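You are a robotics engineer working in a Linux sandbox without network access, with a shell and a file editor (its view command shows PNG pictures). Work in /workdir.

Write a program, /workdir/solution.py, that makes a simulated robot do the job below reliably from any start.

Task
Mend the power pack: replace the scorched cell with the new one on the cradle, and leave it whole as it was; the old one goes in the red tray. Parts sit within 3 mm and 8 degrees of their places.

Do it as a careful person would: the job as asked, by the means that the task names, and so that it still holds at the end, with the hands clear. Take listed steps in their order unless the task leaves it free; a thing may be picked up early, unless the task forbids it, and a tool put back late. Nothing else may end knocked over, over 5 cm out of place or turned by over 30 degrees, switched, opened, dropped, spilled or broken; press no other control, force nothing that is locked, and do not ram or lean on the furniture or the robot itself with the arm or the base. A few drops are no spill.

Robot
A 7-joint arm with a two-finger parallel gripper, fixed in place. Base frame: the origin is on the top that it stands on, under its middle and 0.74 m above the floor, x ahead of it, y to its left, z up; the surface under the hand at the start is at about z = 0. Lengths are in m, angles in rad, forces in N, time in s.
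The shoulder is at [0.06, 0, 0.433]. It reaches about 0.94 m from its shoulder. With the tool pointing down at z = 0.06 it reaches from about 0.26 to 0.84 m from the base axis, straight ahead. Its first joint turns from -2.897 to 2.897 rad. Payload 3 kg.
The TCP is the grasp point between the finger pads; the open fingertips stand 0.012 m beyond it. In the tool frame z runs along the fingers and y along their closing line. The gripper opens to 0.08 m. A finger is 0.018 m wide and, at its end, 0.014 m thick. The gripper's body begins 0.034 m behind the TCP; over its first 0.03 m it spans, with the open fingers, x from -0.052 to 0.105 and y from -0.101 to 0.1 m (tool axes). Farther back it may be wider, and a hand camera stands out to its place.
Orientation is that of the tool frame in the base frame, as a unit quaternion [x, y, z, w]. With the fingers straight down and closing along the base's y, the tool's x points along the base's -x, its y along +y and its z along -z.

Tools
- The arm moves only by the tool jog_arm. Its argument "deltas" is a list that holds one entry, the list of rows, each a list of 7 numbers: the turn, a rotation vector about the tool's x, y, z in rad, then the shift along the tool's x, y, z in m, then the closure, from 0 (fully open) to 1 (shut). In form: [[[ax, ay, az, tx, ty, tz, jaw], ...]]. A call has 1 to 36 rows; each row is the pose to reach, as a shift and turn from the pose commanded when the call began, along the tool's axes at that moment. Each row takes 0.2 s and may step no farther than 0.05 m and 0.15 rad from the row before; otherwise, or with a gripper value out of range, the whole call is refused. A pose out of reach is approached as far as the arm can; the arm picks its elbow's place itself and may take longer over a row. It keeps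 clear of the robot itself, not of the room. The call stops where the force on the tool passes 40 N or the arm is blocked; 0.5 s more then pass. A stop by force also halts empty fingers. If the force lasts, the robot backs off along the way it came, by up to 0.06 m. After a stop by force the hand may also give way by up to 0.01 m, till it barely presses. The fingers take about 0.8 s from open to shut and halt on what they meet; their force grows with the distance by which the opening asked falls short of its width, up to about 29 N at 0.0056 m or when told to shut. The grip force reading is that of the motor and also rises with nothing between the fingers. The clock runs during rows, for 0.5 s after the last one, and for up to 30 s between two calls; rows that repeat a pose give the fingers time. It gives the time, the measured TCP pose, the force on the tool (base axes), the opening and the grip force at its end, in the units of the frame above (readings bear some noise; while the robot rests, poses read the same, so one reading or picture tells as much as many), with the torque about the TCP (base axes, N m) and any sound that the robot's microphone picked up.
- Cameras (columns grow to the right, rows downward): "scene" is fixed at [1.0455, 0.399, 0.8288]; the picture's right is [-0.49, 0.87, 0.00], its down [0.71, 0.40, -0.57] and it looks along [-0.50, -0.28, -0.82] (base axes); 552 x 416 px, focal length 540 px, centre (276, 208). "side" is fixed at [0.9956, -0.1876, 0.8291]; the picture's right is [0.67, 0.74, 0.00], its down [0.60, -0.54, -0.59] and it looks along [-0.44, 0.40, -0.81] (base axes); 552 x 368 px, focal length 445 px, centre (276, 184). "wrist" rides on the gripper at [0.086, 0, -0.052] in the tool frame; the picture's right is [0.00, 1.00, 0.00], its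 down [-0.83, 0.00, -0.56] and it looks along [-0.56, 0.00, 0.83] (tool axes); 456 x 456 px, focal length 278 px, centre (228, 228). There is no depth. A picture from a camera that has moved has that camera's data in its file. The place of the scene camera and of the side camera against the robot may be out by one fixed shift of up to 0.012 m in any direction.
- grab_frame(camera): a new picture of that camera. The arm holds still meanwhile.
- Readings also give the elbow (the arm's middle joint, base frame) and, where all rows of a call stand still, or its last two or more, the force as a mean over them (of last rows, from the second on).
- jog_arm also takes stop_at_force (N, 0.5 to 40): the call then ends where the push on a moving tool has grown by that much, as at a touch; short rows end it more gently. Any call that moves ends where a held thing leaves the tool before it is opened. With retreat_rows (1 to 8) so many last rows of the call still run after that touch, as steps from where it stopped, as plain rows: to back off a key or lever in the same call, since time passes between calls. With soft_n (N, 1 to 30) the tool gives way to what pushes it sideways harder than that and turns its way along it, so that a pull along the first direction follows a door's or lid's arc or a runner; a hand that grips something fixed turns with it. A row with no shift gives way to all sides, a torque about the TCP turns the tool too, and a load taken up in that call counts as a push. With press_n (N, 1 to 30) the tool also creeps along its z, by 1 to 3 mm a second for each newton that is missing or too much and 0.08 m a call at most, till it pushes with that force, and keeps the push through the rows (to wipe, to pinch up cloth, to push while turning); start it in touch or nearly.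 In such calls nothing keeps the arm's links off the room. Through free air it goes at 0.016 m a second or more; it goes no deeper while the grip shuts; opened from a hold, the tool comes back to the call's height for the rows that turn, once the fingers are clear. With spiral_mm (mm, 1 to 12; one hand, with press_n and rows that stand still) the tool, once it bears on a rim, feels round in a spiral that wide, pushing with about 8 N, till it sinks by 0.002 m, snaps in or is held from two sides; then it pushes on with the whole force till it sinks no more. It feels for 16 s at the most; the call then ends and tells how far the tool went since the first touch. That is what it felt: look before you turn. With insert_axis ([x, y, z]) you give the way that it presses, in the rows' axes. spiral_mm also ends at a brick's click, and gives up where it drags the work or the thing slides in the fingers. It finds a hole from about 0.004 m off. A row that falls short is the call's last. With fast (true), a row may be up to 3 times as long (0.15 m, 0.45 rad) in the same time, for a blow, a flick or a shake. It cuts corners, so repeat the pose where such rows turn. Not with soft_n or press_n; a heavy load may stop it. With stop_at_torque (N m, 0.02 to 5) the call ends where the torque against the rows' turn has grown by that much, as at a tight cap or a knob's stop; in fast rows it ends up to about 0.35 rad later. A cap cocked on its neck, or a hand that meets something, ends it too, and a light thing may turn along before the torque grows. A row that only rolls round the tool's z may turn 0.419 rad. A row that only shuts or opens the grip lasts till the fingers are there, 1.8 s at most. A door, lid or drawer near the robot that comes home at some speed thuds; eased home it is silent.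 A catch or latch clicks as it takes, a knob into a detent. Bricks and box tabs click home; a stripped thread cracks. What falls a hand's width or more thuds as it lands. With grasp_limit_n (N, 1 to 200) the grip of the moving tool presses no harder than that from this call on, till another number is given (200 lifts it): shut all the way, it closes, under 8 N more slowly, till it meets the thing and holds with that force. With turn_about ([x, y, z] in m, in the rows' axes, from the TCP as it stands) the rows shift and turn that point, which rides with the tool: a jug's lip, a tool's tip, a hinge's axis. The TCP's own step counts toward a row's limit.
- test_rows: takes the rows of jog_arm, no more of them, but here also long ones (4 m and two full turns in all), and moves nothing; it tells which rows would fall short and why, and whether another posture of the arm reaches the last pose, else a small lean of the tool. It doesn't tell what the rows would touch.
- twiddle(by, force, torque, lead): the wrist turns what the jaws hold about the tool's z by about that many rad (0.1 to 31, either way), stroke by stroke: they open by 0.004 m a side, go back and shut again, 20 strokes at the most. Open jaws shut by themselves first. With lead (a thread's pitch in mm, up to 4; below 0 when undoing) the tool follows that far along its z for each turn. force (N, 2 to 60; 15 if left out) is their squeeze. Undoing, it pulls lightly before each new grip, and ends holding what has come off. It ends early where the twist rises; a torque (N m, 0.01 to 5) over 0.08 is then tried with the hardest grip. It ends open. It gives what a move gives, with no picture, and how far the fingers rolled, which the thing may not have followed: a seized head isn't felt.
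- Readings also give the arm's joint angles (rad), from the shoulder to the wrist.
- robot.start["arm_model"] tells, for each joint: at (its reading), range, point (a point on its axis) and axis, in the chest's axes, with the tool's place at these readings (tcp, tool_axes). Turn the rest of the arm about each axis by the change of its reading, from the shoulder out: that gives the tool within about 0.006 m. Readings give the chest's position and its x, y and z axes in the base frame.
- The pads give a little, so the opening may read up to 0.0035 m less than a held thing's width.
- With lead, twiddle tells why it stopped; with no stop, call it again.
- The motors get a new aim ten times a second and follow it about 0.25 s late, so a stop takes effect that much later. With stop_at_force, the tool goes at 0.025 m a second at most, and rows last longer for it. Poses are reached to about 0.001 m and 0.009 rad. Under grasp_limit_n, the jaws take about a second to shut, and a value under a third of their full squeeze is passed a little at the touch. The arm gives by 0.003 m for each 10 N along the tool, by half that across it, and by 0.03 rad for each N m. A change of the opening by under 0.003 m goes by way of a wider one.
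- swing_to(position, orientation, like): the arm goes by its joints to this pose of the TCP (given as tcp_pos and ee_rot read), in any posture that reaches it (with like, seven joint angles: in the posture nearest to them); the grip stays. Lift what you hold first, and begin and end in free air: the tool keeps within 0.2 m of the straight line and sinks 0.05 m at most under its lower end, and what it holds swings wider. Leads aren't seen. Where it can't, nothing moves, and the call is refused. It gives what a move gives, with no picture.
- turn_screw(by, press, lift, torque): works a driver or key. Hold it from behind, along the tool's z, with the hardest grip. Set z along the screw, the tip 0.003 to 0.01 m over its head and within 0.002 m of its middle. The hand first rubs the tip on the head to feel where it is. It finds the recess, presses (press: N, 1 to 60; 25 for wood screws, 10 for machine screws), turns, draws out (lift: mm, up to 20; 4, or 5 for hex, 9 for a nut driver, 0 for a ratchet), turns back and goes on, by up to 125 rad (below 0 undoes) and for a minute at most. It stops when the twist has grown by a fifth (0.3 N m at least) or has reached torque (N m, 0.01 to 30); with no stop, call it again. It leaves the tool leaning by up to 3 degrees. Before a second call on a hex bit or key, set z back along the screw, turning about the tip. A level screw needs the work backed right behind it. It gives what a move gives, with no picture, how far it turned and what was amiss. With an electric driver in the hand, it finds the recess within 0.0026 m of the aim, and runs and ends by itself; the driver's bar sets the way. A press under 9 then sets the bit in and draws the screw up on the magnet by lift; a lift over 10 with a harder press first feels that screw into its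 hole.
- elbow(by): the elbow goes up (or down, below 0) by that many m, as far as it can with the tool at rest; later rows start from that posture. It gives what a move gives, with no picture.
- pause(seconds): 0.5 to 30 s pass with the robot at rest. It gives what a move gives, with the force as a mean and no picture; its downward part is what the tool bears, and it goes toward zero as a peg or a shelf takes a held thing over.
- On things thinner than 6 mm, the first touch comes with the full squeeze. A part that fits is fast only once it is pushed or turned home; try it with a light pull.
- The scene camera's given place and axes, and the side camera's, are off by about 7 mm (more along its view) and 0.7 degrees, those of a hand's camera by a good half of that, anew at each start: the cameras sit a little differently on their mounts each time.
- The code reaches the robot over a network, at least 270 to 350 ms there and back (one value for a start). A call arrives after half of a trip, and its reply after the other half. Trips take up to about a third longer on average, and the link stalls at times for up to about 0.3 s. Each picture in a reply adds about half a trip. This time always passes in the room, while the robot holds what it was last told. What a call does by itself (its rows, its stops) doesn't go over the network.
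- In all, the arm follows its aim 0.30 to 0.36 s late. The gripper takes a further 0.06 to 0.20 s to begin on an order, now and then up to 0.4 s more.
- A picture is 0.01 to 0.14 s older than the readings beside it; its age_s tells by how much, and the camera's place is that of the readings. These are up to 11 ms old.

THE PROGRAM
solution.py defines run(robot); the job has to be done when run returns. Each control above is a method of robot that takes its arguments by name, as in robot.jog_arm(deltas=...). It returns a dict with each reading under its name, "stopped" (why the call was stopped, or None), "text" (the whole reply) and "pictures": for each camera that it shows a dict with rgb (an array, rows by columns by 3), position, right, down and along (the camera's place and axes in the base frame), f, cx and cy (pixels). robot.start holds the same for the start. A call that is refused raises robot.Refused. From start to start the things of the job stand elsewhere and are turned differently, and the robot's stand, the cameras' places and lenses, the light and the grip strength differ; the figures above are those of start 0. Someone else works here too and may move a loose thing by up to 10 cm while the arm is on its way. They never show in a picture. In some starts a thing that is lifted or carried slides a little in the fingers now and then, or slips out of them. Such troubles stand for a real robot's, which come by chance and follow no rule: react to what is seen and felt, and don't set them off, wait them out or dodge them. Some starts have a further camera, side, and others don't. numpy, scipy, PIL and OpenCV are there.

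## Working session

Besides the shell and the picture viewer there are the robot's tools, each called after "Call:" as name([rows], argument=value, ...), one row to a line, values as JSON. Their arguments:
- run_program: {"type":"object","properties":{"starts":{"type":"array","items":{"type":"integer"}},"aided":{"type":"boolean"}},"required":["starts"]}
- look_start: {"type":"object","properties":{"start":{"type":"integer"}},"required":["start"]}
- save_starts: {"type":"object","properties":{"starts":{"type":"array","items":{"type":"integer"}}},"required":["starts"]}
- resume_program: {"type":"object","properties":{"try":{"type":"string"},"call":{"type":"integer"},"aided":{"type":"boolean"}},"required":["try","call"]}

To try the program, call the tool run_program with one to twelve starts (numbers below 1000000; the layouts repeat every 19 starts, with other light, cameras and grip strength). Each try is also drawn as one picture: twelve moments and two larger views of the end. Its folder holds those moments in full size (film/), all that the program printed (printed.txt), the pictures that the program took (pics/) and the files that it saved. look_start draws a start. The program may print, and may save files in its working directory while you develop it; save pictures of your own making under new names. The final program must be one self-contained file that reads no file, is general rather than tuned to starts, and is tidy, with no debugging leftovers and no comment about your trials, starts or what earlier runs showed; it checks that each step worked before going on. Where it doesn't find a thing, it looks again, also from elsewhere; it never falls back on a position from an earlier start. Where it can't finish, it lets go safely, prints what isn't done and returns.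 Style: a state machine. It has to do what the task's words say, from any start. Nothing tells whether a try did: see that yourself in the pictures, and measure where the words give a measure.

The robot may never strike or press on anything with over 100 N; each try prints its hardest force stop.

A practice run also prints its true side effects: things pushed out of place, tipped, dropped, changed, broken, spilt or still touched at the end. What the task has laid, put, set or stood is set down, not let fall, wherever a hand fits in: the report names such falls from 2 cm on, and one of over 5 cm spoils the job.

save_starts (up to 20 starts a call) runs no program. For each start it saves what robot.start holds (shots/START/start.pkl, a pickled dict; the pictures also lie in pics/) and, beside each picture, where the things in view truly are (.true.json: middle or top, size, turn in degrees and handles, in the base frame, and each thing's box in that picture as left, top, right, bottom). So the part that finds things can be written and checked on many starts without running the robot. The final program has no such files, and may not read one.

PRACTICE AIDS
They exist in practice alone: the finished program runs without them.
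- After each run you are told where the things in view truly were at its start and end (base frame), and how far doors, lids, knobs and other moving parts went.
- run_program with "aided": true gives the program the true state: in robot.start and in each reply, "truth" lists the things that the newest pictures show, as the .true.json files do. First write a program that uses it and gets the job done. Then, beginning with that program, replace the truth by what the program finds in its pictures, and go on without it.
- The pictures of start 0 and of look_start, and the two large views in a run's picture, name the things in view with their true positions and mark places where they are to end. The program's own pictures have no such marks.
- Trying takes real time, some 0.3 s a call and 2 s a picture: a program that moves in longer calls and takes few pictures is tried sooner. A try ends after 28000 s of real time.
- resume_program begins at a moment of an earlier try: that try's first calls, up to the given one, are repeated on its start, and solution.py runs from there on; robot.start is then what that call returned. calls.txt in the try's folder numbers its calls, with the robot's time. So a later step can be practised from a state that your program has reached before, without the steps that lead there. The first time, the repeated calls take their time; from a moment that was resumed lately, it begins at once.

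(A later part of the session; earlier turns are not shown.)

Call:
run_program(starts=[0,3,5,15,18,23,25,26,27,28,29,32], aided=true)

```text
start 0: the program ran to its end; ended at 939 s after 517 calls; force stops 0; side effects: none; picture: runs/022_start0/film.png
truly, at the start (base frame, m): cell middle [0.318, -0.06, 0.009], turned 108.0 degrees; battery cover middle [0.5, 0.135, 0.032], turned 180.0 degrees; scrap top [0.795, 0.135, 0.004], turned 180.0 degrees; cradle middle [0.22, 0.15, 0.008], turned 180.0 degrees
truly, at the end (base frame, m): cell middle [0.535, 0.135, 0.024], turned 180.0 degrees; cell retainer middle [0.501, 0.136, 0.033], turned -180.0 degrees; protection board middle [0.501, 0.136, 0.041], turned 180.0 degrees; steel clip middle [0.606, 0.135, 0.027], turned -180.0 degrees; steel clip middle [0.393, 0.135, 0.027], turned -180.0 degrees; battery cover middle [0.52, 0.336, 0.017], turned 0.0 degrees; scorched cell middle [0.804, 0.136, 0.013], turned -170.0 degrees; scrap top [0.795, 0.135, 0.004], turned -180.0 degrees; red tray middle [0.795, 0.135, 0.011], turned -180.0 degrees; cradle middle [0.22, 0.15, 0.008], turned 180.0 degrees
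161 Setback: the scorched cell is not in the fingers.
163 Setback: the part left the fingers.
273 Setback: the new cell is not in the fingers.
274 Setback: the part left the fingers.
454 Setback: the part left the fingers.
485 NOTE cover lies (-18.3 -149.3 20.0 | 0 0 -16) tilt 90 [0.0, 0.04] -> next_step true-est[0.3 0.2 -0.0 yaw 179.9 tilt 90]
506 Setback: the fingers did not close on the cover.
598 Setback: the cover did not go in.
607 Setback: the cover did not go in.
616 Setback: the cover did not go in.
652 Setback: the cover did not go in.
661 Setback: the cover did not go in.
670 Setback: the cover did not go in.
707 Setback: the cover did not go in.
716 Setback: the cover did not go in.
726 Setback: the cover did not go in.
764 Setback: the cover did not go in.
773 Setback: the cover did not go in.
782 Setback: the cover did not go in.
818 Setback: the cover did not go in.
827 Setback: the cover did not go in.
836 Setback: the cover did not go in.
872 Setback: the cover did not go in.
881 Setback: the cover did not go in.
890 Setback: the cover did not go in.
925 Setback: the cover did not go in.
938 Not done: the cover is not in its seat.
938 END t 938.4 calls 512 pics 135 setbacks 25

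start 3: the program ran to its end; ended at 419 s after 230 calls; force stops 1, the hardest at 40 N; side effects: none; picture: runs/022_start3/film.png
truly, at the start (base frame, m): cell middle [0.251, 0.265, 0.009], turned 140.0 degrees; battery cover middle [0.506, 0.201, 0.032], turned -135.0 degrees; scrap top [0.714, 0.41, 0.004], turned -135.0 degrees; leaflet middle [0.688, 0.018, 0.133], turned -134.0 degrees; cradle middle [0.297, 0.014, 0.008], turned -135.0 degrees; tape measure middle [0.502, -0.332, 0.033], turned -160.0 degrees
truly, at the end (base frame, m): cell middle [0.531, 0.226, 0.024], turned -135.0 degrees; battery cover middle [0.506, 0.201, 0.032], turned -135.0 degrees; scorched cell middle [0.714, 0.405, 0.013], turned -148.0 degrees; scrap top [0.714, 0.41, 0.004], turned -135.0 degrees; cradle middle [0.297, 0.014, 0.008], turned -135.0 degrees; leaflet middle [0.688, 0.018, 0.133], turned -134.0 degrees; red tray middle [0.714, 0.41, 0.011], turned -135.0 degrees
279 Setback: the retainer did not go in.
419 The pack is mended.
419 END t 418.6 calls 227 pics 55 setbacks 1

start 5: the program ran to its end; ended at 1892 s after 808 calls; force stops 0; side effects: none; picture: runs/022_start5/film.png
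truly, at the start (base frame, m): cell middle [0.273, -0.139, 0.013], turned 152.0 degrees; battery cover middle [0.435, 0.131, 0.032], turned -135.0 degrees; scrap top [0.644, 0.339, 0.004], turned -135.0 degrees; leaflet middle [0.678, -0.105, 0.133], turned -139.0 degrees; cradle middle [0.228, -0.096, 0.008], turned -96.0 degrees; red tray middle [0.644, 0.339, 0.011], turned -135.0 degrees
truly, at the end (base frame, m): cell middle [0.46, 0.155, 0.024], turned -135.0 degrees; cell retainer middle [0.435, 0.132, 0.033], turned -135.0 degrees; protection board middle [0.435, 0.131, 0.041], turned -135.0 degrees; steel clip middle [0.372, 0.265, 0.011], turned 45.0 degrees; steel clip middle [0.36, 0.055, 0.027], turned -135.0 degrees; battery cover middle [0.309, 0.287, 0.017], turned -135.0 degrees; scorched cell middle [0.655, 0.347, 0.013], turned -150.0 degrees; scrap top [0.644, 0.339, 0.004], turned -135.0 degrees; red tray middle [0.644, 0.339, 0.011], turned -135.0 degrees; cradle middle [0.228, -0.096, 0.008], turned -96.0 degrees
58 Setback: the part left the fingers.
88 NOTE cover lies (-0.6 -2.0 33.0 | 0 0 1) tilt 0 [0.016, 0.05] -> next_step true-est[-0.8 -0.4 -0.7 yaw 0.0 tilt 0]
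136 Setback: the part left the fingers.
189 NOTE clip lies (-67.7 -76.4 11.0 | 0 0 1) tilt 0 [0.0, 0.023] -> next_step true-est[-0.2 0.2 -0.5 yaw 179.7 tilt 0]
1892 Traceback (most recent call last):
  File "solution.py", line 1480, in run
    try: j.run()
         ~~~~~^^
  File "solution.py", line 895, in run
    state = state()
  File "solution.py", line 1457, in g
    sr = self.searches; r = f(self)
                            ~^^^^^^
  File "solution.py", line 1155, in locate
    view = self.look_over(part, grip.tool)
  File "solution.py", line 933, in look_over
    return self.look_from(raised(grip, 0.07) @ pose(max(part.shape.high[0] - 0.06, 0)))
           ~~~~~~~~~~~~~~^^^^^^^^^^^^^^^^^^^^^^^^^^^^^^^^^^^^^^^^^^^^^^^^^^^^^^^^^^^^^^
  File "solution.py", line 922, in look_from
    return self.arm.look()
           ~~~~~~~~~~~~~^^
  File "solution.py", line 590, in look
    return self.view(self.robot.grab_frame(camera='wrist')['pictures']['wrist'], relearn)
                     ~~~~~~~~~~~~~~~~~~~~~^^^^^^^^^^^^^^^^
  File "solution.py", line 1429, in call
    if _time.time() - _T0 > 2000 or _L['calls'] > 900: raise RuntimeError('dev limit')
                                                       ^^^^^^^^^^^^^^^^^^^^^^^^^^^^^^^
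RuntimeError: dev limit

1892 END t 1892.2 calls 800 pics 222 setbacks 2

start 15: the program ran to its end; ended at 415 s after 226 calls; force stops 0; side effects: none; picture: runs/022_start15/film.png
truly, at the start (base frame, m): cell middle [0.233, 0.142, 0.009], turned -29.0 degrees; battery cover middle [0.47, 0.166, 0.032], turned -135.0 degrees; scrap top [0.679, 0.375, 0.004], turned -135.0 degrees; leaflet middle [0.587, -0.075, 0.133], turned -147.0 degrees; cradle middle [0.262, -0.021, 0.008], turned -135.0 degrees
truly, at the end (base frame, m): cell middle [0.495, 0.191, 0.024], turned -135.0 degrees; battery cover middle [0.47, 0.166, 0.032], turned -135.0 degrees; scorched cell middle [0.693, 0.378, 0.013], turned -149.0 degrees; scrap top [0.679, 0.375, 0.004], turned -135.0 degrees; cradle middle [0.262, -0.021, 0.008], turned -135.0 degrees; leaflet middle [0.587, -0.075, 0.133], turned -147.0 degrees; red tray middle [0.679, 0.375, 0.011], turned -135.0 degrees
415 The pack is mended.
415 END t 414.8 calls 214 pics 59 setbacks 0

start 18: the program ran to its end; ended at 1928 s after 794 calls; force stops 0; side effects: bp clip is still touched; picture: runs/022_start18/film.png
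truly, at the start (base frame, m): cell middle [0.331, 0.295, 0.009], turned 42.0 degrees; battery cover middle [0.435, 0.272, 0.032], turned -135.0 degrees; scrap top [0.644, 0.481, 0.004], turned -135.0 degrees; leaflet middle [0.709, 0.143, 0.133], turned -140.0 degrees; red tray middle [0.644, 0.481, 0.011], turned -135.0 degrees; cradle middle [0.226, 0.085, 0.008], turned -135.0 degrees
truly, at the end (base frame, m): cell middle [0.51, 0.347, 0.024], turned -135.0 degrees; cell middle [0.46, 0.298, 0.024], turned -135.0 degrees; cell retainer middle [0.436, 0.272, 0.033], turned -135.0 degrees; protection board middle [0.435, 0.272, 0.041], turned -135.0 degrees; steel clip middle [0.369, 0.406, 0.031], turned 95.0 degrees; steel clip middle [0.36, 0.197, 0.027], turned -135.0 degrees; battery cover middle [0.308, 0.428, 0.017], turned -135.0 degrees; scorched cell middle [0.652, 0.478, 0.013], turned -141.0 degrees; scrap top [0.644, 0.481, 0.004], turned -135.0 degrees; red tray middle [0.644, 0.481, 0.011], turned -135.0 degrees; cradle middle [0.226, 0.085, 0.008], turned -135.0 degrees; leaflet middle [0.709, 0.143, 0.133], turned -140.0 degrees
346 NOTE clip lies (17.4 -139.5 11.0 | 0 0 1) tilt 0 [0.0, 0.023] -> next_step true-est[-0.4 -0.1 -0.7 yaw -179.8 tilt 0]
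1928 Traceback (most recent call last):
  File "solution.py", line 1480, in run
    try: j.run()
         ~~~~~^^
  File "solution.py", line 895, in run
    state = state()
  File "solution.py", line 1457, in g
    sr = self.searches; r = f(self)
                            ~^^^^^^
  File "solution.py", line 1227, in carry
    self.go(tool)
    ~~~~~~~^^^^^^
  File "solution.py", line 918, in go
    arm.travel(bench.route(arm.aim, bench.cleared(goal, arm.opening, load), arm.opening, load), roughly)
    ~~~~~~~~~~^^^^^^^^^^^^^^^^^^^^^^^^^^^^^^^^^^^^^^^^^^^^^^^^^^^^^^^^^^^^^^^^^^^^^^^^^^^^^^^^^^^^^^^^^^
  File "solution.py", line 614, in travel
    if self.follow(path + path[-1:]) and (self.stopped or not roughly):
       ~~~~~~~~~~~^^^^^^^^^^^^^^^^^^
  File "solution.py", line 601, in follow
    reply = self.robot.jog_arm(deltas=self.rows(part), **options)
  File "solution.py", line 1429, in call
    if _time.time() - _T0 > 2000 or _L['calls'] > 900: raise RuntimeError('dev limit')
                                                       ^^^^^^^^^^^^^^^^^^^^^^^^^^^^^^^
RuntimeError: dev limit

1928 END t 1927.7 calls 793 pics 228 setbacks 0

start 23: the program ran to its end; ended at 499 s after 268 calls; force stops 0; side effects: none; picture: runs/022_start23/film.png
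truly, at the start (base frame, m): cell middle [0.42, 0.375, 0.009], turned -8.0 degrees; battery cover middle [0.47, 0.166, 0.032], turned -135.0 degrees; scrap top [0.679, 0.375, 0.004], turned -135.0 degrees; leaflet middle [0.679, -0.049, 0.133], turned -128.0 degrees; cradle middle [0.262, -0.021, 0.008], turned -135.0 degrees; red tray middle [0.679, 0.375, 0.011], turned -135.0 degrees
truly, at the end (base frame, m): cell middle [0.496, 0.191, 0.024], turned -135.0 degrees; battery cover middle [0.471, 0.166, 0.033], turned -135.0 degrees; scorched cell middle [0.687, 0.373, 0.013], turned -149.0 degrees; scrap top [0.679, 0.375, 0.004], turned -135.0 degrees; cradle middle [0.262, -0.021, 0.008], turned -135.0 degrees; leaflet middle [0.679, -0.049, 0.133], turned -128.0 degrees; red tray middle [0.679, 0.375, 0.011], turned -135.0 degrees
263 NOTE new cell lies (-110.7 -127.4 9.0 | 0 0 1937) tilt 8 [-0.001, 0.02] -> next_step true-est[0.9 -0.8 -0.5 yaw 0.6 tilt 8]
397 Setback: the clip did not go in.
420 Setback: the clip did not go in.
476 Setback: the cover did not go in.
499 The pack is mended.
499 END t 499.0 calls 268 pics 68 setbacks 3

start 25: the program ran to its end; ended at 1887 s after 766 calls; force stops 0; side effects: none; picture: runs/022_start25/film.png
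truly, at the start (base frame, m): cell middle [0.256, 0.27, 0.009], turned -60.0 degrees; battery cover middle [0.506, 0.201, 0.032], turned -135.0 degrees; scrap top [0.714, 0.41, 0.004], turned -135.0 degrees; tape measure middle [0.502, -0.332, 0.033], turned -160.0 degrees; leaflet middle [0.683, -0.006, 0.133], turned -115.0 degrees; cradle middle [0.297, 0.014, 0.008], turned -135.0 degrees
truly, at the end (base frame, m): cell middle [0.53, 0.227, 0.024], turned -135.0 degrees; cell middle [0.481, 0.176, 0.024], turned -135.0 degrees; cell retainer middle [0.506, 0.201, 0.033], turned -135.0 degrees; protection board middle [0.506, 0.201, 0.041], turned -135.0 degrees; steel clip middle [0.448, 0.329, 0.011], turned -135.0 degrees; steel clip middle [0.37, 0.266, 0.011], turned -135.0 degrees; battery cover middle [0.401, 0.379, 0.017], turned -135.0 degrees; scorched cell middle [0.712, 0.402, 0.013], turned -148.0 degrees; scrap top [0.714, 0.41, 0.004], turned -135.0 degrees; cradle middle [0.297, 0.014, 0.008], turned -135.0 degrees; red tray middle [0.714, 0.41, 0.011], turned -135.0 degrees; leaflet middle [0.684, -0.006, 0.133], turned -115.0 degrees
333 Setback: the fingers did not close on the clip.
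418 NOTE clip lies (-17.9 -97.7 11.0 | 0 0 158) tilt 0 [0.0, 0.023] -> next_step true-est[0.3 0.2 -0.6 yaw 179.9 tilt 0]
1886 Traceback (most recent call last):
  File "solution.py", line 1480, in run
    try: j.run()
         ~~~~~^^
  File "solution.py", line 895, in run
    state = state()
  File "solution.py", line 1457, in g
    sr = self.searches; r = f(self)
                            ~^^^^^^
  File "solution.py", line 1347, in identify
    views = self.look_round(lead, 0.15 + 0.6 * part.shape.high[0])
  File "solution.py", line 928, in look_round
    return [self.look_from(overhead(place, height, turn, 0.45 * height)) for turn in (0.8, -0.3, -1.4)]
            ~~~~~~~~~~~~~~^^^^^^^^^^^^^^^^^^^^^^^^^^^^^^^^^^^^^^^^^^^^^^
  File "solution.py", line 922, in look_from
    return self.arm.look()
           ~~~~~~~~~~~~~^^
  File "solution.py", line 590, in look
    return self.view(self.robot.grab_frame(camera='wrist')['pictures']['wrist'], relearn)
                     ~~~~~~~~~~~~~~~~~~~~~^^^^^^^^^^^^^^^^
  File "solution.py", line 1429, in call
    if _time.time() - _T0 > 2000 or _L['calls'] > 900: raise RuntimeError('dev limit')
                                                       ^^^^^^^^^^^^^^^^^^^^^^^^^^^^^^^
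RuntimeError: dev limit

1886 END t 1886.4 calls 765 pics 223 setbacks 1

start 26: the program ran to its end; ended at 448 s after 222 calls; force stops 0; side effects: none; picture: runs/022_start26/film.png
truly, at the start (base frame, m): cell middle [-0.042, 0.377, 0.009], turned -32.0 degrees; battery cover middle [0.115, 0.45, 0.032], turned -90.0 degrees; scrap top [0.115, 0.745, 0.004], turned -90.0 degrees; leaflet middle [0.353, 0.408, 0.133], turned -80.0 degrees; cradle middle [0.1, 0.17, 0.008], turned -90.0 degrees; red tray middle [0.115, 0.745, 0.011], turned -90.0 degrees
truly, at the end (base frame, m): cell middle [0.114, 0.486, 0.024], turned -90.0 degrees; battery cover middle [0.115, 0.45, 0.032], turned -90.0 degrees; scorched cell middle [0.121, 0.75, 0.013], turned -94.0 degrees; scrap top [0.115, 0.745, 0.004], turned -90.0 degrees; leaflet middle [0.353, 0.408, 0.133], turned -80.0 degrees; cradle middle [0.1, 0.17, 0.008], turned -90.0 degrees; red tray middle [0.115, 0.745, 0.011], turned -90.0 degrees
228 Setback: the fingers did not close on the new cell.
275 NOTE new cell lies (125.1 -138.9 9.0 | 0 0 593) tilt 37 [-0.004, 0.022] -> next_step true-est[-0.3 0.2 -0.5 yaw -0.3 tilt 37]
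448 The pack is mended.
448 END t 447.7 calls 222 pics 63 setbacks 1

start 27: the program ran to its end; ended at 374 s after 199 calls; force stops 0; side effects: none; picture: runs/022_start27/film.png
truly, at the start (base frame, m): cell middle [0.123, 0.344, 0.009], turned -39.0 degrees; battery cover middle [0.329, 0.378, 0.032], turned -135.0 degrees; scrap top [0.538, 0.587, 0.004], turned -135.0 degrees; cradle middle [0.12, 0.191, 0.008], turned -135.0 degrees
truly, at the end (base frame, m): cell middle [0.353, 0.403, 0.024], turned -135.0 degrees; battery cover middle [0.329, 0.378, 0.032], turned -135.0 degrees; scorched cell middle [0.546, 0.586, 0.013], turned -129.0 degrees; scrap top [0.538, 0.587, 0.004], turned -135.0 degrees; cradle middle [0.12, 0.191, 0.008], turned -135.0 degrees; leaflet middle [0.568, 0.164, 0.133], turned -124.0 degrees; red tray middle [0.538, 0.587, 0.011], turned -135.0 degrees
374 The pack is mended.
374 END t 373.8 calls 198 pics 53 setbacks 0

start 28: the program ran to its end; ended at 358 s after 193 calls; force stops 0; side effects: none; picture: runs/022_start28/film.png
truly, at the start (base frame, m): cell middle [0.293, 0.204, 0.009], turned 127.0 degrees; battery cover middle [0.47, 0.166, 0.032], turned -135.0 degrees; scrap top [0.679, 0.375, 0.004], turned -135.0 degrees; leaflet middle [0.633, 0.026, 0.133], turned -145.0 degrees; cradle middle [0.262, -0.021, 0.008], turned -135.0 degrees; tape measure middle [0.467, -0.367, 0.033], turned -160.0 degrees
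truly, at the end (base frame, m): cell middle [0.496, 0.191, 0.024], turned -135.0 degrees; battery cover middle [0.47, 0.166, 0.032], turned -135.0 degrees; scorched cell middle [0.685, 0.378, 0.013], turned -149.0 degrees; scrap top [0.679, 0.375, 0.004], turned -135.0 degrees; leaflet middle [0.633, 0.026, 0.133], turned -145.0 degrees; cradle middle [0.262, -0.021, 0.008], turned -135.0 degrees; red tray middle [0.679, 0.375, 0.011], turned -135.0 degrees
358 The pack is mended.
358 END t 358.2 calls 191 pics 53 setbacks 0

start 29: the program ran to its end; ended at 401 s after 212 calls; force stops 0; side effects: none; picture: runs/022_start29/film.png
truly, at the start (base frame, m): cell middle [0.488, 0.064, 0.009], turned -130.0 degrees; battery cover middle [0.5, 0.135, 0.032], turned 180.0 degrees; scrap top [0.795, 0.135, 0.004], turned 180.0 degrees; cradle middle [0.22, 0.15, 0.008], turned 180.0 degrees
truly, at the end (base frame, m): cell middle [0.535, 0.134, 0.024], turned 180.0 degrees; battery cover middle [0.5, 0.135, 0.032], turned -180.0 degrees; scorched cell middle [0.803, 0.134, 0.013], turned -170.0 degrees; scrap top [0.795, 0.135, 0.004], turned -180.0 degrees; cradle middle [0.22, 0.15, 0.008], turned 180.0 degrees; leaflet middle [0.528, -0.182, 0.133], turned 178.0 degrees; red tray middle [0.795, 0.135, 0.011], turned -180.0 degrees
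400 The pack is mended.
400 END t 400.3 calls 211 pics 53 setbacks 0

start 32: the program ran to its end; ended at 1857 s after 733 calls; force stops 0; side effects: bp clip is still touched; picture: runs/022_start32/film.png
truly, at the start (base frame, m): cell middle [0.139, 0.496, 0.009], turned -12.0 degrees; battery cover middle [0.329, 0.378, 0.032], turned -135.0 degrees; scrap top [0.538, 0.587, 0.004], turned -135.0 degrees; cradle middle [0.12, 0.191, 0.008], turned -135.0 degrees
truly, at the end (base frame, m): cell middle [0.354, 0.403, 0.024], turned -135.0 degrees; cell retainer middle [0.329, 0.379, 0.033], turned -135.0 degrees; protection board middle [0.329, 0.379, 0.041], turned -135.0 degrees; steel clip middle [0.194, 0.583, 0.011], turned -135.0 degrees; steel clip middle [0.216, 0.42, 0.031], turned 45.0 degrees; battery cover middle [0.23, 0.506, 0.017], turned -135.0 degrees; scorched cell middle [0.545, 0.591, 0.013], turned -130.0 degrees; scrap top [0.538, 0.587, 0.004], turned -135.0 degrees; cradle middle [0.12, 0.191, 0.008], turned -135.0 degrees; leaflet middle [0.465, 0.193, 0.133], turned -152.0 degrees; red tray middle [0.538, 0.587, 0.011], turned -135.0 degrees
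1857 Traceback (most recent call last):
  File "solution.py", line 1480, in run
    try: j.run()
         ~~~~~^^
  File "solution.py", line 895, in run
    state = state()
  File "solution.py", line 1457, in g
    sr = self.searches; r = f(self)
                            ~^^^^^^
  File "solution.py", line 1233, in set_down
    view = self.check_hold()
  File "solution.py", line 1024, in check_hold
    view = arm.look()
  File "solution.py", line 590, in look
    return self.view(self.robot.grab_frame(camera='wrist')['pictures']['wrist'], relearn)
                     ~~~~~~~~~~~~~~~~~~~~~^^^^^^^^^^^^^^^^
  File "solution.py", line 1429, in call
    if _time.time() - _T0 > 2000 or _L['calls'] > 900: raise RuntimeError('dev limit')
                                                       ^^^^^^^^^^^^^^^^^^^^^^^^^^^^^^^
RuntimeError: dev limit

1857 END t 1856.9 calls 732 pics 211 setbacks 0
```

```bash
cd /workdir && ls && ls src dev && wc -l src/*.py && cat mk.sh lg.sh && ls -d */ | head -50
```

```text
dev
lg.sh
mk.sh
pics
runs
shots
solution.py
src
start0
dev:
cal0.npy
cal0b.npy
clr.py
col0.py
col1.py
col2.py
core.py
e1.py
e10.py
e11.py
e2.py
e3.py
e4.py
e5.py
e6.py
e7.py
e8.py
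e9.py
geo0.py
geo1.py
geo2.py
geo3.py
geo4.py
lib0.py
maps.py
mont.py
src_v1
t1.py
t2.py
t3.py
t4.py
t5.py
t6.py
t7.py
track.py
x1.py
x2.py

src:
a_head.py
b_models.py
c_vision.py
d_arm.py
e_bench.py
f_job.py
z_hook.py
   82 src/a_head.py
  143 src/b_models.py
  253 src/c_vision.py
  177 src/d_arm.py
  182 src/e_bench.py
  557 src/f_job.py
   89 src/z_hook.py
 1483 total
#!/bin/sh
# mk.sh [dev]
cd /workdir
if [ "$1" = dev ]; then cat src/[a-z]_*.py > solution.py; else cat src/[a-y]_*.py > solution.py; fi
python3 -m py_compile solution.py && wc -l solution.py; rm -rf __pycache__
#!/bin/sh
# lg.sh run t0 t1
awk -v a=$2 -v b=$3 '/^ *[0-9]+\.[0-9] c[0-9]+/{t=$1} t>=a&&t<=b' /workdir/runs/$1/log.txt | grep -v "^ *heard" | cut -c1-200
dev/
pics/
runs/
shots/
src/
start0/
```

```bash
cd /workdir && cat src/a_head.py src/b_models.py src/c_vision.py
```

```text
"""Mend the power pack: open it, swap the scorched cell for the new one, and close it again.

The hand camera finds each part by fitting a wire model of it to the edges in the pictures, on the
table and again between the fingers. A state machine works through a list of moves (part, goal).

Poses are 4 x 4 matrices. A part's frame has its origin in the part's middle, x along the pack and z
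up; a cell's x points to its red end. The pack's frame lies on the table under the pack's middle.
"""
import contextlib
import itertools
import math
from collections import namedtuple

import cv2
import numpy as np
from numpy.linalg import inv, norm
from scipy.spatial.transform import Rotation


# ---------------------------------------------------------------------------------------- geometry

def pose(x=0.0, y=0.0, z=0.0, roll=0.0, pitch=0.0, yaw=0.0):
    """A shift, and a turn given as a rotation vector."""
    matrix = np.eye(4)
    matrix[:3, :3] = cv2.Rodrigues(np.array([roll, pitch, yaw], float))[0]
    matrix[:3, 3] = x, y, z
    return matrix


def vector(matrix):
    """The six numbers that pose() makes this matrix from."""
    return np.r_[matrix[:3, 3], Rotation.from_matrix(matrix[:3, :3]).as_rotvec()]


def apply(matrix, points):
    return np.asarray(points) @ matrix[:3, :3].T + matrix[:3, 3]


def raised(matrix, by):
    return pose(z=by) @ matrix


def at_height(matrix, z):
    return raised(matrix, z - matrix[2, 3])


def heading(matrix):
    """The direction of a frame's x axis on the table."""
    return math.atan2(matrix[1, 0], matrix[0, 0])


def level(matrix):
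    """The upright frame with the same place and heading."""
    return pose(*matrix[:3, 3], yaw=heading(matrix))


def wrap(angle):
    return (angle + math.pi) % (2 * math.pi) - math.pi


def blend(start, end, share):
    """The pose that lies this share of the straight way from start to end."""
    return start @ pose(*share * vector(inv(start) @ end))


def corners(low, high):
    return np.array(list(itertools.product(*zip(low, high))))


def lattice(low, high, step):
    """Points that fill a box, its faces included."""
    spans = [np.linspace(a, b, math.ceil((b - a) / step) + 1) for a, b in zip(low, high)]
    return np.stack(np.meshgrid(*spans, indexing='ij'), -1).reshape(-1, 3)


def ramp(value, zero, one):
    return np.clip((value - zero) / (one - zero), 0, 1)


X_AXIS = np.array([1.0, 0, 0])
DOWN = pose(roll=math.pi)       # the tool in the frame of an upright part that it holds
HALF_TURN = pose(yaw=math.pi)


# ------------------------------------------------------------------------------------- wire models

# How much a pixel looks like a material, from its log brightness and its log red-to-blue and
# green-to-magenta ratios, all three less those of the table.
MATERIALS = {
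    'table': lambda light, warm, green: (ramp(warm, -0.075, -0.045) * ramp(warm, 0.22, 0.15)
                                         * ramp(abs(green), 0.07, 0.04) * ramp(light, -1.4, -1.1)),
    'black': lambda light, warm, green: (ramp(light, -0.55, -0.9) * ramp(abs(warm + 0.2), 0.4, 0.25)
                                         * ramp(abs(green), 0.25, 0.15)),
    'steel': lambda light, warm, green: (ramp(warm, -0.05, -0.12) * ramp(warm, -0.4, -0.3)
                                         * ramp(light, -1.1, -0.7) * ramp(abs(green), 0.2, 0.1)),
    'cream': lambda light, warm, green: (ramp(warm, -0.03, -0.08) * ramp(warm, -0.21, -0.16)
                                         * ramp(light, -0.8, -0.4)),
    'blue': lambda light, warm, green: ramp(warm, -0.45, -0.7) * ramp(green, -0.25, -0.15),
    'green': lambda light, warm, green: ramp(green, 0.12, 0.3),
    'purple': lambda light, warm, green: ramp(green, -0.14, -0.24) * ramp(warm, 0.0, -0.2),
    'red': lambda light, warm, green: ramp(green, -0.15, -0.28) * ramp(warm, 0.2, 0.45),
    'any': lambda light, warm, green: np.ones_like(light),
}

Box = namedtuple('Box', 'low high material')
EDGE = np.dtype([('point', 'f8', 3), ('span', 'f8', 3), ('faces', 'f8', (2, 3)), ('crease', '?'),
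                 ('material', 'U6')])


def box(x, y, z, material='any'):
    """A box from its ranges in mm; a single number is a half width about zero."""
    ranges = np.array([(-r, r) if np.isscalar(r) else sorted(r) for r in (x, y, z)]) / 1000
    return Box(ranges[:, 0], ranges[:, 1], material)


def box_edges(solid, others):
    """Samples on a box's edges, but not where another box of the same material goes on flush."""
    unit, edges = np.eye(3), []
    for axis, sides in itertools.product(range(3), itertools.product((-1, 1), repeat=2)):
        faces = [side * unit[(axis + 1 + i) % 3] for i, side in enumerate(sides)]
        corner = np.where(faces[0] + faces[1] > 0, solid.high, solid.low)
        length = solid.high[axis] - solid.low[axis]
        count = int(min(length / 0.0025, 12 + length / 0.008))
        for step in range(count):
            point = corner + unit[axis] * length * (0.05 + 0.9 * (step + 0.5) / count)
            beside = point + 1e-4 * np.outer((1, -1), faces[0] - faces[1])
            if not any(((beside > o.low) & (beside < o.high)).all(1).any()
                       for o in others if o.material == solid.material):
                edges.append((point, unit[axis] * length / count, faces, solid.material != 'black',
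                              solid.material))
    return edges


def outward(angle):
    return np.array([0, math.cos(angle), math.sin(angle)])


def rod_edges(start, end, radius, material):
    """Samples on the outline of a rod along x, from sizes in mm."""
    half = math.pi / 24
    return [((x * X_AXIS + radius * outward(angle)) / 1000, 0.003 * X_AXIS,
             (outward(angle - half), outward(angle + half)), False, material)
            for angle in np.arange(24) * 2 * half
            for x in np.linspace(start + 2, end - 2, round((end - start) / 3.3))]


def ring_edges(x, radius, kind):
    """Samples on a circle round x, from sizes in mm: a rod's rounded end, a band on it, or a disc."""
    edges, cap = [], math.copysign(1, x) * X_AXIS
    for angle in np.arange(24) * math.pi / 12:
        out = outward(angle)
        faces = {'end': (out, cap), 'band': (out, out), 'disc': (cap, cap)}[kind]
        edges.append(((x * X_AXIS + radius * out) / 1000, radius * math.pi / 12000 * np.cross(X_AXIS, out),
                      faces, kind != 'end', 'any'))
    return edges


def placed(frame, edges):
    turn = frame[:3, :3].T
    return [(apply(frame, point), span @ turn, np.array(faces) @ turn, *rest)
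            for point, span, faces, *rest in edges]


class Shape:
    """Edge samples to look for in a picture, and the boxes that hide what lies behind them."""

    def __init__(self, boxes, edges=(), cores=()):
        self.boxes = [*boxes, *cores]
        self.edges = np.array([e for b in boxes for e in box_edges(b, boxes)] + list(edges), EDGE)
        self.low = self.edges['point'].min(0)
        self.high = self.edges['point'].max(0)
        self.hull = list(boxes) or [Box(self.low, self.high, 'any')]
        self.corners = corners(self.low, self.high)


def hidden(eye, points, boxes):
    """Which points a box hides from the eye."""
    result = np.zeros(len(points), bool)
    ray = points - eye + 1e-12
    for solid in boxes:
        first, second = (solid.low + 2e-4 - eye) / ray, (solid.high - 2e-4 - eye) / ray
        enter, leave = np.minimum(first, second).max(1), np.maximum(first, second).min(1)
        result |= (enter < leave) & (enter < 1) & (leave > 0)
    return result


def finger_boxes(opening):
    """The fingers in the tool's frame."""
    half = opening * 500
    return [b for side in (-1, 1) for b in (
        box(11, (side * (half + 0.5), side * (half + 18)), (-13, 13)),
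        box(11, (side * (half + 7), side * (half + 30)), (-28, -4)),
        box(17, (side * (half + 3), side * (half + 36)), (-50, -24)))]


def cell_shape(wrapper):
    rings = ((-32.7, 9.4, 'end'), (30.9, 9.4, 'end'), (20, 9.4, 'band'), (30.5, 9.4, 'band'),
             (-33.2, 7, 'disc'), (32.4, 4.1, 'disc'))
    return Shape([], rod_edges(-32, 20, 9.4, wrapper) + rod_edges(20, 30.5, 9.4, 'red')
                 + [edge for ring in rings for edge in ring_edges(*ring)], cores=[box((-32, 30), 6.3, 6.3)])


def board_boxes(floor):
    """The green board with its connector and chips, lying at this height in mm."""
    top = floor + 1.8
    return [box(55, 8, (floor, top), 'green'), box(15, 7, (top, floor + 10), 'black'),
            *[box((s * a, s * b), 4, (top, top + 1.2), 'black')
              for s in (-1, 1) for a, b in ((22, 29), (37, 43))]]


HOLDER_BOXES = [box(185, 37.5, (0, 12), 'steel'), box(166, 24, (12, 15), 'black'),
                box((160, 180), 15, (15, 20), 'blue'), box((-160, -180), 15, (15, 20), 'blue')]
SCREW_HEADS = [edge for x in (-0.172, 0.172)
               for edge in placed(pose(x, pitch=-math.pi / 2), ring_edges(24.5, 5, 'disc'))]
HOLDER = Shape(HOLDER_BOXES, SCREW_HEADS)
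CLOSED_PACK = Shape(HOLDER_BOXES + [box(151, 20, (15, 49), 'black')], SCREW_HEADS)
COVER = Shape([box(151, 20, 17, 'black')])
CLIP = Shape([box(9, 14.5, (10.3, 11.5), 'steel'), box(9, (13.3, 14.5), (-11.5, 10.3), 'steel'),
              box(9, (-13.3, -14.5), (-11.5, 10.3), 'steel')])
BARE_RETAINER = Shape([box(147, 12, 4.5, 'cream')])
RETAINER = Shape(BARE_RETAINER.boxes + board_boxes(4.5))
BOARD = Shape(board_boxes(-5))
BAYS = Shape([box(149, 10, (15, 33))])
TRAY = Shape([box(70, 60, (0, 22), 'red')])
NEW_CELL, OLD_CELL = cell_shape('purple'), cell_shape('any')


# ------------------------------------------------------------------------------------------ vision

RANDOM = np.random.default_rng(0)
HAND_CAMERA = pose(0.0864, 0, -0.052, pitch=-0.5973) @ pose(yaw=math.pi / 2)    # in the tool's frame


class Camera:
    """What is learnt about a camera: how it sits on its mount, and the table's colour in it."""

    def __init__(self):
        self.mount = np.eye(4)
        self.table = None

    def table_tone(self, tone, relearn):
        """The table is the warmest of the common pale colours; its brightness drifts with exposure."""
        pixels = tone[::3, ::3].reshape(-1, 3)
        pixels = pixels[pixels[:, 0] > 4.1]
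        if relearn or self.table is None:
            pale = pixels[abs(pixels[:, 2] - 0.05) < 0.07]
            tints = np.arange(-0.2, 0.6, 0.01)
            counts = (abs(pale[:, 1, None] - tints) < 0.025).sum(0)
            tint = max(t for i, t in enumerate(tints)
                       if counts[i] >= max(counts[max(0, i - 5):i + 6].max(), 0.25 * counts.max()))
            near = pale[abs(pale[:, 1] - tint) < 0.03]
            self.table = np.median(near, 0) if len(near) else np.array([4.9, 0.2, 0.05])
        near = pixels[(abs(pixels[:, 1:] - self.table[1:]) < 0.04).all(1)]
        if len(near) > 1000:
            self.table[0] = np.median(near[:, 0])
        return self.table


class View:
    """One picture. With an opening it is the hand camera's, and the fingers hide a part of it."""

    def __init__(self, picture, camera, opening=None, relearn=False):
        self.camera, self.opening = camera, opening
        self.given = pose(*picture['position'])
        axes = np.c_[picture['right'], picture['down'], picture['along']]
        self.given[:3, :3] = Rotation.from_matrix(axes).as_matrix()
        self.tool = self.given @ inv(HAND_CAMERA)
        self.focal, self.centre = picture['f'], np.array([picture['cx'], picture['cy']]) - 0.5
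        rgb = cv2.GaussianBlur(np.asarray(picture['rgb'], 'f4'), (0, 0), 0.7)
        opponents = np.array([[1 / 3, 1, -0.5], [1 / 3, 0, 1], [1 / 3, -1, -0.5]], 'f4')
        self.contrast = rgb @ opponents * np.float32([1, 1.5, 1.5])
        tone = np.log(rgb + 6) @ opponents
        self.tone = (tone - camera.table_tone(tone, relearn)).astype('f4')
        self.size = np.array(rgb.shape[1::-1])
        self.likenesses = {}

    @property
    def eye(self):
        return self.given @ self.camera.mount

    def likeness(self, material):
        if material not in self.likenesses:
            self.likenesses[material] = MATERIALS[material](*cv2.split(self.tone))
        return self.likenesses[material]

    def project(self, points, eye=None):
        local = apply(inv(self.eye if eye is None else eye), points)
        return local[..., :2] / np.maximum(local[..., 2:], 1e-4) * self.focal + self.centre

    def shows(self, points):
        """Which points lie in the picture and not behind a finger."""
        pixels = self.project(points)
        inside = ((pixels > 3) & (pixels < self.size - 4)).all(1)
        if self.opening is not None:
            to_tool = inv(self.tool)
            inside[inside] = ~hidden((to_tool @ self.eye)[:3, 3], apply(to_tool, points[inside]),
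                                     finger_boxes(self.opening))
        return inside

    def read(self, image, points):
        """An image's values at points in the room; NaN where the picture doesn't show them."""
        column, row = np.clip(self.project(points).round(), 0, self.size - 1).astype(int).T
        return np.where(self.shows(points), image[row, column], np.nan)


def sample(image, pixels):
    flat = pixels.reshape(len(pixels), -1, 2).astype('f4')
    values = cv2.remap(image, flat, None, cv2.INTER_LINEAR, borderMode=cv2.BORDER_REPLICATE)
    return values.reshape(pixels.shape[:-1] + image.shape[2:])


def visible_edges(view, shape, place, blockers):
    eye = (inv(place) @ view.eye)[:3, 3]
    rays = eye - shape.edges['point']
    facing = np.einsum('nfk,nk->nf', shape.edges['faces'], rays) > 0
    edges = shape.edges[(facing[:, 0] != facing[:, 1]) | (facing.all(1) & shape.edges['crease'])]
    points = apply(place, edges['point'])
    clear = view.shows(points) & ~hidden(eye, edges['point'], shape.boxes)
    for other, where in blockers:
        to_other = inv(where)
        clear &= ~hidden((to_other @ view.eye)[:3, 3], apply(to_other, points), other.boxes)
    return edges[clear]


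def edge_candidates(view, edges, pixels, normals, reach, keep=8):
    """The strongest steps of colour on lines across the edges: their offsets and weights."""
    offsets = np.arange(-reach - 1.5, reach + 1.6, 0.5)
    lines = pixels[:, None] + offsets[:, None] * normals[:, None]
    sideways = np.linspace(-2, 2, 5)[:, None] * (normals[:, ::-1] * (1, -1))[:, None]
    profile = sample(view.contrast, lines[:, :, None] + sideways[:, None]).mean(2)
    step = norm(profile[:, 4:] - profile[:, :-4], axis=2)
    before, middle, after = step[:, :-2], step[:, 1:-1], step[:, 2:]
    strength = middle / (profile[:, 3:-3, 0] + 40)
    weights = ramp(strength, 0.02, 0.06) * strength / (strength + 0.06)
    weights *= (middle > before) & (middle >= after)
    for material in np.unique(edges['material']):
        rows = edges['material'] == material
        inward = lines[rows, 3:-3] - 2 * normals[rows, None]
        weights[rows] *= 0.35 + 0.65 * sample(view.likeness(material), inward)
    peaks = offsets[3:-3] + 0.25 * (before - after) / np.minimum(before - 2 * middle + after, -1e-6)
    best = np.argsort(-weights, 1)[:, :keep]
    return np.take_along_axis(peaks, best, 1), np.take_along_axis(weights, best, 1)


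def best_offset(slopes, peaks, weights, shares):
    """Anneal a swarm of corrections towards the one that lays the most samples on edges."""
    swarm = RANDOM.uniform(-1, 1, (5000, slopes.shape[1])).astype('f4')
    swarm[0] = 0
    travel = norm(slopes, axis=1)
    reach = math.ceil(abs(peaks[weights > 0]).max(initial=0)) + 4
    offsets = np.arange(-reach, reach + 0.1, 0.5, dtype='f4')
    for scale in (1 / 8, 1 / 14, 1 / 24, 1 / 40):
        slack = np.maximum(travel * scale, 1.0)[:, None, None]
        fits = (weights[:, None] * np.exp(-0.5 * ((offsets[:, None] - peaks[:, None]) / slack) ** 2))
        fits = (fits.max(2) * shares[:, None]).astype('f4')
        columns = np.clip(swarm @ slopes.T.astype('f4') * 2 + 2 * reach + 0.5, 0, 4 * reach).astype(int)
        scores = fits[np.arange(len(fits)), columns].sum(1) - 0.3 * (swarm ** 2).sum(1)
        elite = swarm[np.argsort(-scores)[:40]]
        kin = np.repeat(elite, 40, 0) + RANDOM.normal(0, 1.2 * scale, (1600, slopes.shape[1]))
        kin[np.arange(0, 1600, 4), RANDOM.integers(0, slopes.shape[1], 400)] = RANDOM.uniform(-1, 1, 400)
        swarm = np.vstack([elite, kin]).astype('f4')
    return elite[0].astype(float)


Fit = namedtuple('Fit', 'pose support mount')


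def align(views, shape, guess, spread, blockers=(), axes=None):
    """Move a shape from the guess until its edges lie on those in the views.

    spread limits the shift and turn along the axes (the shape's own if none are given); six more
    numbers free the camera's mount as well. support is the share of the edges that were found.
    """
    spread = np.r_[spread, np.zeros(12 - len(spread))]
    basis = np.diag(spread)[spread > 0]
    axes = guess if axes is None else axes
    state, support = np.zeros(len(basis)), 0.0

    def arrange(values):
        shift = values @ basis
        return axes @ pose(*shift[:6]) @ inv(axes) @ guess, pose(*shift[6:])

    for wide in (True, False, False):
        place, mount = arrange(state)
        nudged = [arrange(state + 0.01 * unit) for unit in np.eye(len(basis))]
        found = []
        for view in views:
            edges = visible_edges(view, shape, place, blockers)
            if not len(edges):
                continue

            def draw(points, where=place, seat=mount):
                return view.project(apply(where, points), view.eye @ seat)

            pixels = draw(edges['point'])
            spans = (draw(edges['point'] + 0.01 * edges['span']) - pixels) * 100
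            lengths = norm(spans, axis=1) + 1e-9
            normals = spans[:, ::-1] * (1, -1) / lengths[:, None]
            outward = draw(edges['point'] + 1e-4 * edges['faces'].sum(1)) - pixels
            normals[(outward * normals).sum(1) < 0] *= -1
            slopes = np.column_stack([((draw(edges['point'], *other) - pixels) * normals).sum(1) * 100
                                      for other in nudged])
            reach = int(np.clip(1.2 * norm(slopes, axis=1).max(), 5, 70)) if wide else 5
            found.append((slopes, *edge_candidates(view, edges, pixels, normals, reach),
                          np.minimum(lengths / 6, 1)))
        if sum(len(f[0]) for f in found) < 10:
            return Fit(guess, 0.0, np.eye(4))
        slopes, peaks, weights, shares = (np.concatenate(column) for column in zip(*found))
        step = best_offset(slopes, peaks, weights, shares) if wide else np.zeros(len(basis))
        rows = np.arange(len(peaks))
        for slack in (2.0, 1.5, 1.0, 1.0, 1.0):
            pull = weights * np.exp(-0.5 * ((peaks - (slopes @ step)[:, None]) / slack) ** 2)
            match = pull.argmax(1)
            weighted = slopes.T * pull[rows, match] * shares
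            step = np.linalg.solve(weighted @ slopes + np.eye(len(step)),
                                   weighted @ peaks[rows, match] - state)
        state = state + step
        support = shares @ ramp(pull[rows, match], 0.1, 0.4) / shares.sum()
    place, mount = arrange(state)
    return Fit(place, support, mount)


class Ground:
    """A square map of the table, about a frame's origin and along its axes."""

    def __init__(self, frame, reach, step):
        self.frame, self.step = at_height(level(frame), 0), step
        self.half = round(reach / step)
        ticks = np.arange(-self.half, self.half + 1) * step
        self.shape = len(ticks), len(ticks)
        x, y = np.meshgrid(ticks, ticks)
        self.points = apply(self.frame, np.c_[x.ravel(), y.ravel(), np.zeros(x.size)])

    def evidence(self, views, material, height):
        """How much each place at this height looks like the material, on average over the views."""
        layers = np.array([v.read(v.likeness(material), self.points + (0, 0, height)) for v in views])
        return (np.nansum(layers, 0) / np.maximum(np.isfinite(layers).sum(0), 1)).reshape(self.shape)

    def covered(self, views):
        """How surely each place is hidden by something in all the views that show it."""
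        layers = np.array([v.read(1 - v.likeness('table'), self.points + (0, 0, 0.003)) for v in views])
        return np.nan_to_num(np.fmin.reduce(layers) * (np.isfinite(layers).sum(0) > 1)).reshape(self.shape)

    def cells(self, points):
        cells = apply(inv(self.frame), points)[:, :2] / self.step + self.half
        return np.clip(cells.round(), 0, 2 * self.half).astype(int).T

    def lookup(self, layer, points):
        column, row = self.cells(points)
        return layer[row, column]

    def rectangles(self, inside, outside, size, gap, count=1):
        """The best (score, pose) of rectangles filled with one map and ringed, past a gap, by another."""
        def sums(image, length, width):
            kernel = tuple(2 * round(side / self.step / 2) + 1 for side in (length, width))
            return cv2.boxFilter(image, -1, kernel, normalize=False), kernel[0] * kernel[1]

        length, width = size
        rim = 2 * gap + max(0.016, 3 * self.step)
        best, turns = np.zeros(self.shape, 'f4'), np.zeros(self.shape)
        for turn in np.arange(0, 180, np.clip(30 * width / length, 3, 15)):
            rotate = cv2.getRotationMatrix2D((self.half, self.half), turn, 1)
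            core, area = sums(cv2.warpAffine(inside.astype('f4'), rotate, self.shape), length, width)
            around = cv2.warpAffine(outside.astype('f4'), rotate, self.shape)
            inner, inner_area = sums(around, length + 2 * gap, width + 2 * gap)
            outer, outer_area = sums(around, length + rim, width + rim)
            score = core / area * (outer - inner) / (outer_area - inner_area)
            score = cv2.warpAffine(score, cv2.invertAffineTransform(rotate), self.shape)
            turns[score > best] = math.radians(turn)
            best = np.maximum(best, score)
        results = []
        for _ in range(count):
            row, column = np.unravel_index(best.argmax(), self.shape)
            spot = pose((column - self.half) * self.step, (row - self.half) * self.step,
                        yaw=turns[row, column])
            results.append((float(best[row, column]), self.frame @ spot))
            cv2.circle(best, (int(column), int(row)), round(max(width, length / 3) / self.step), 0, -1)
        return results
```

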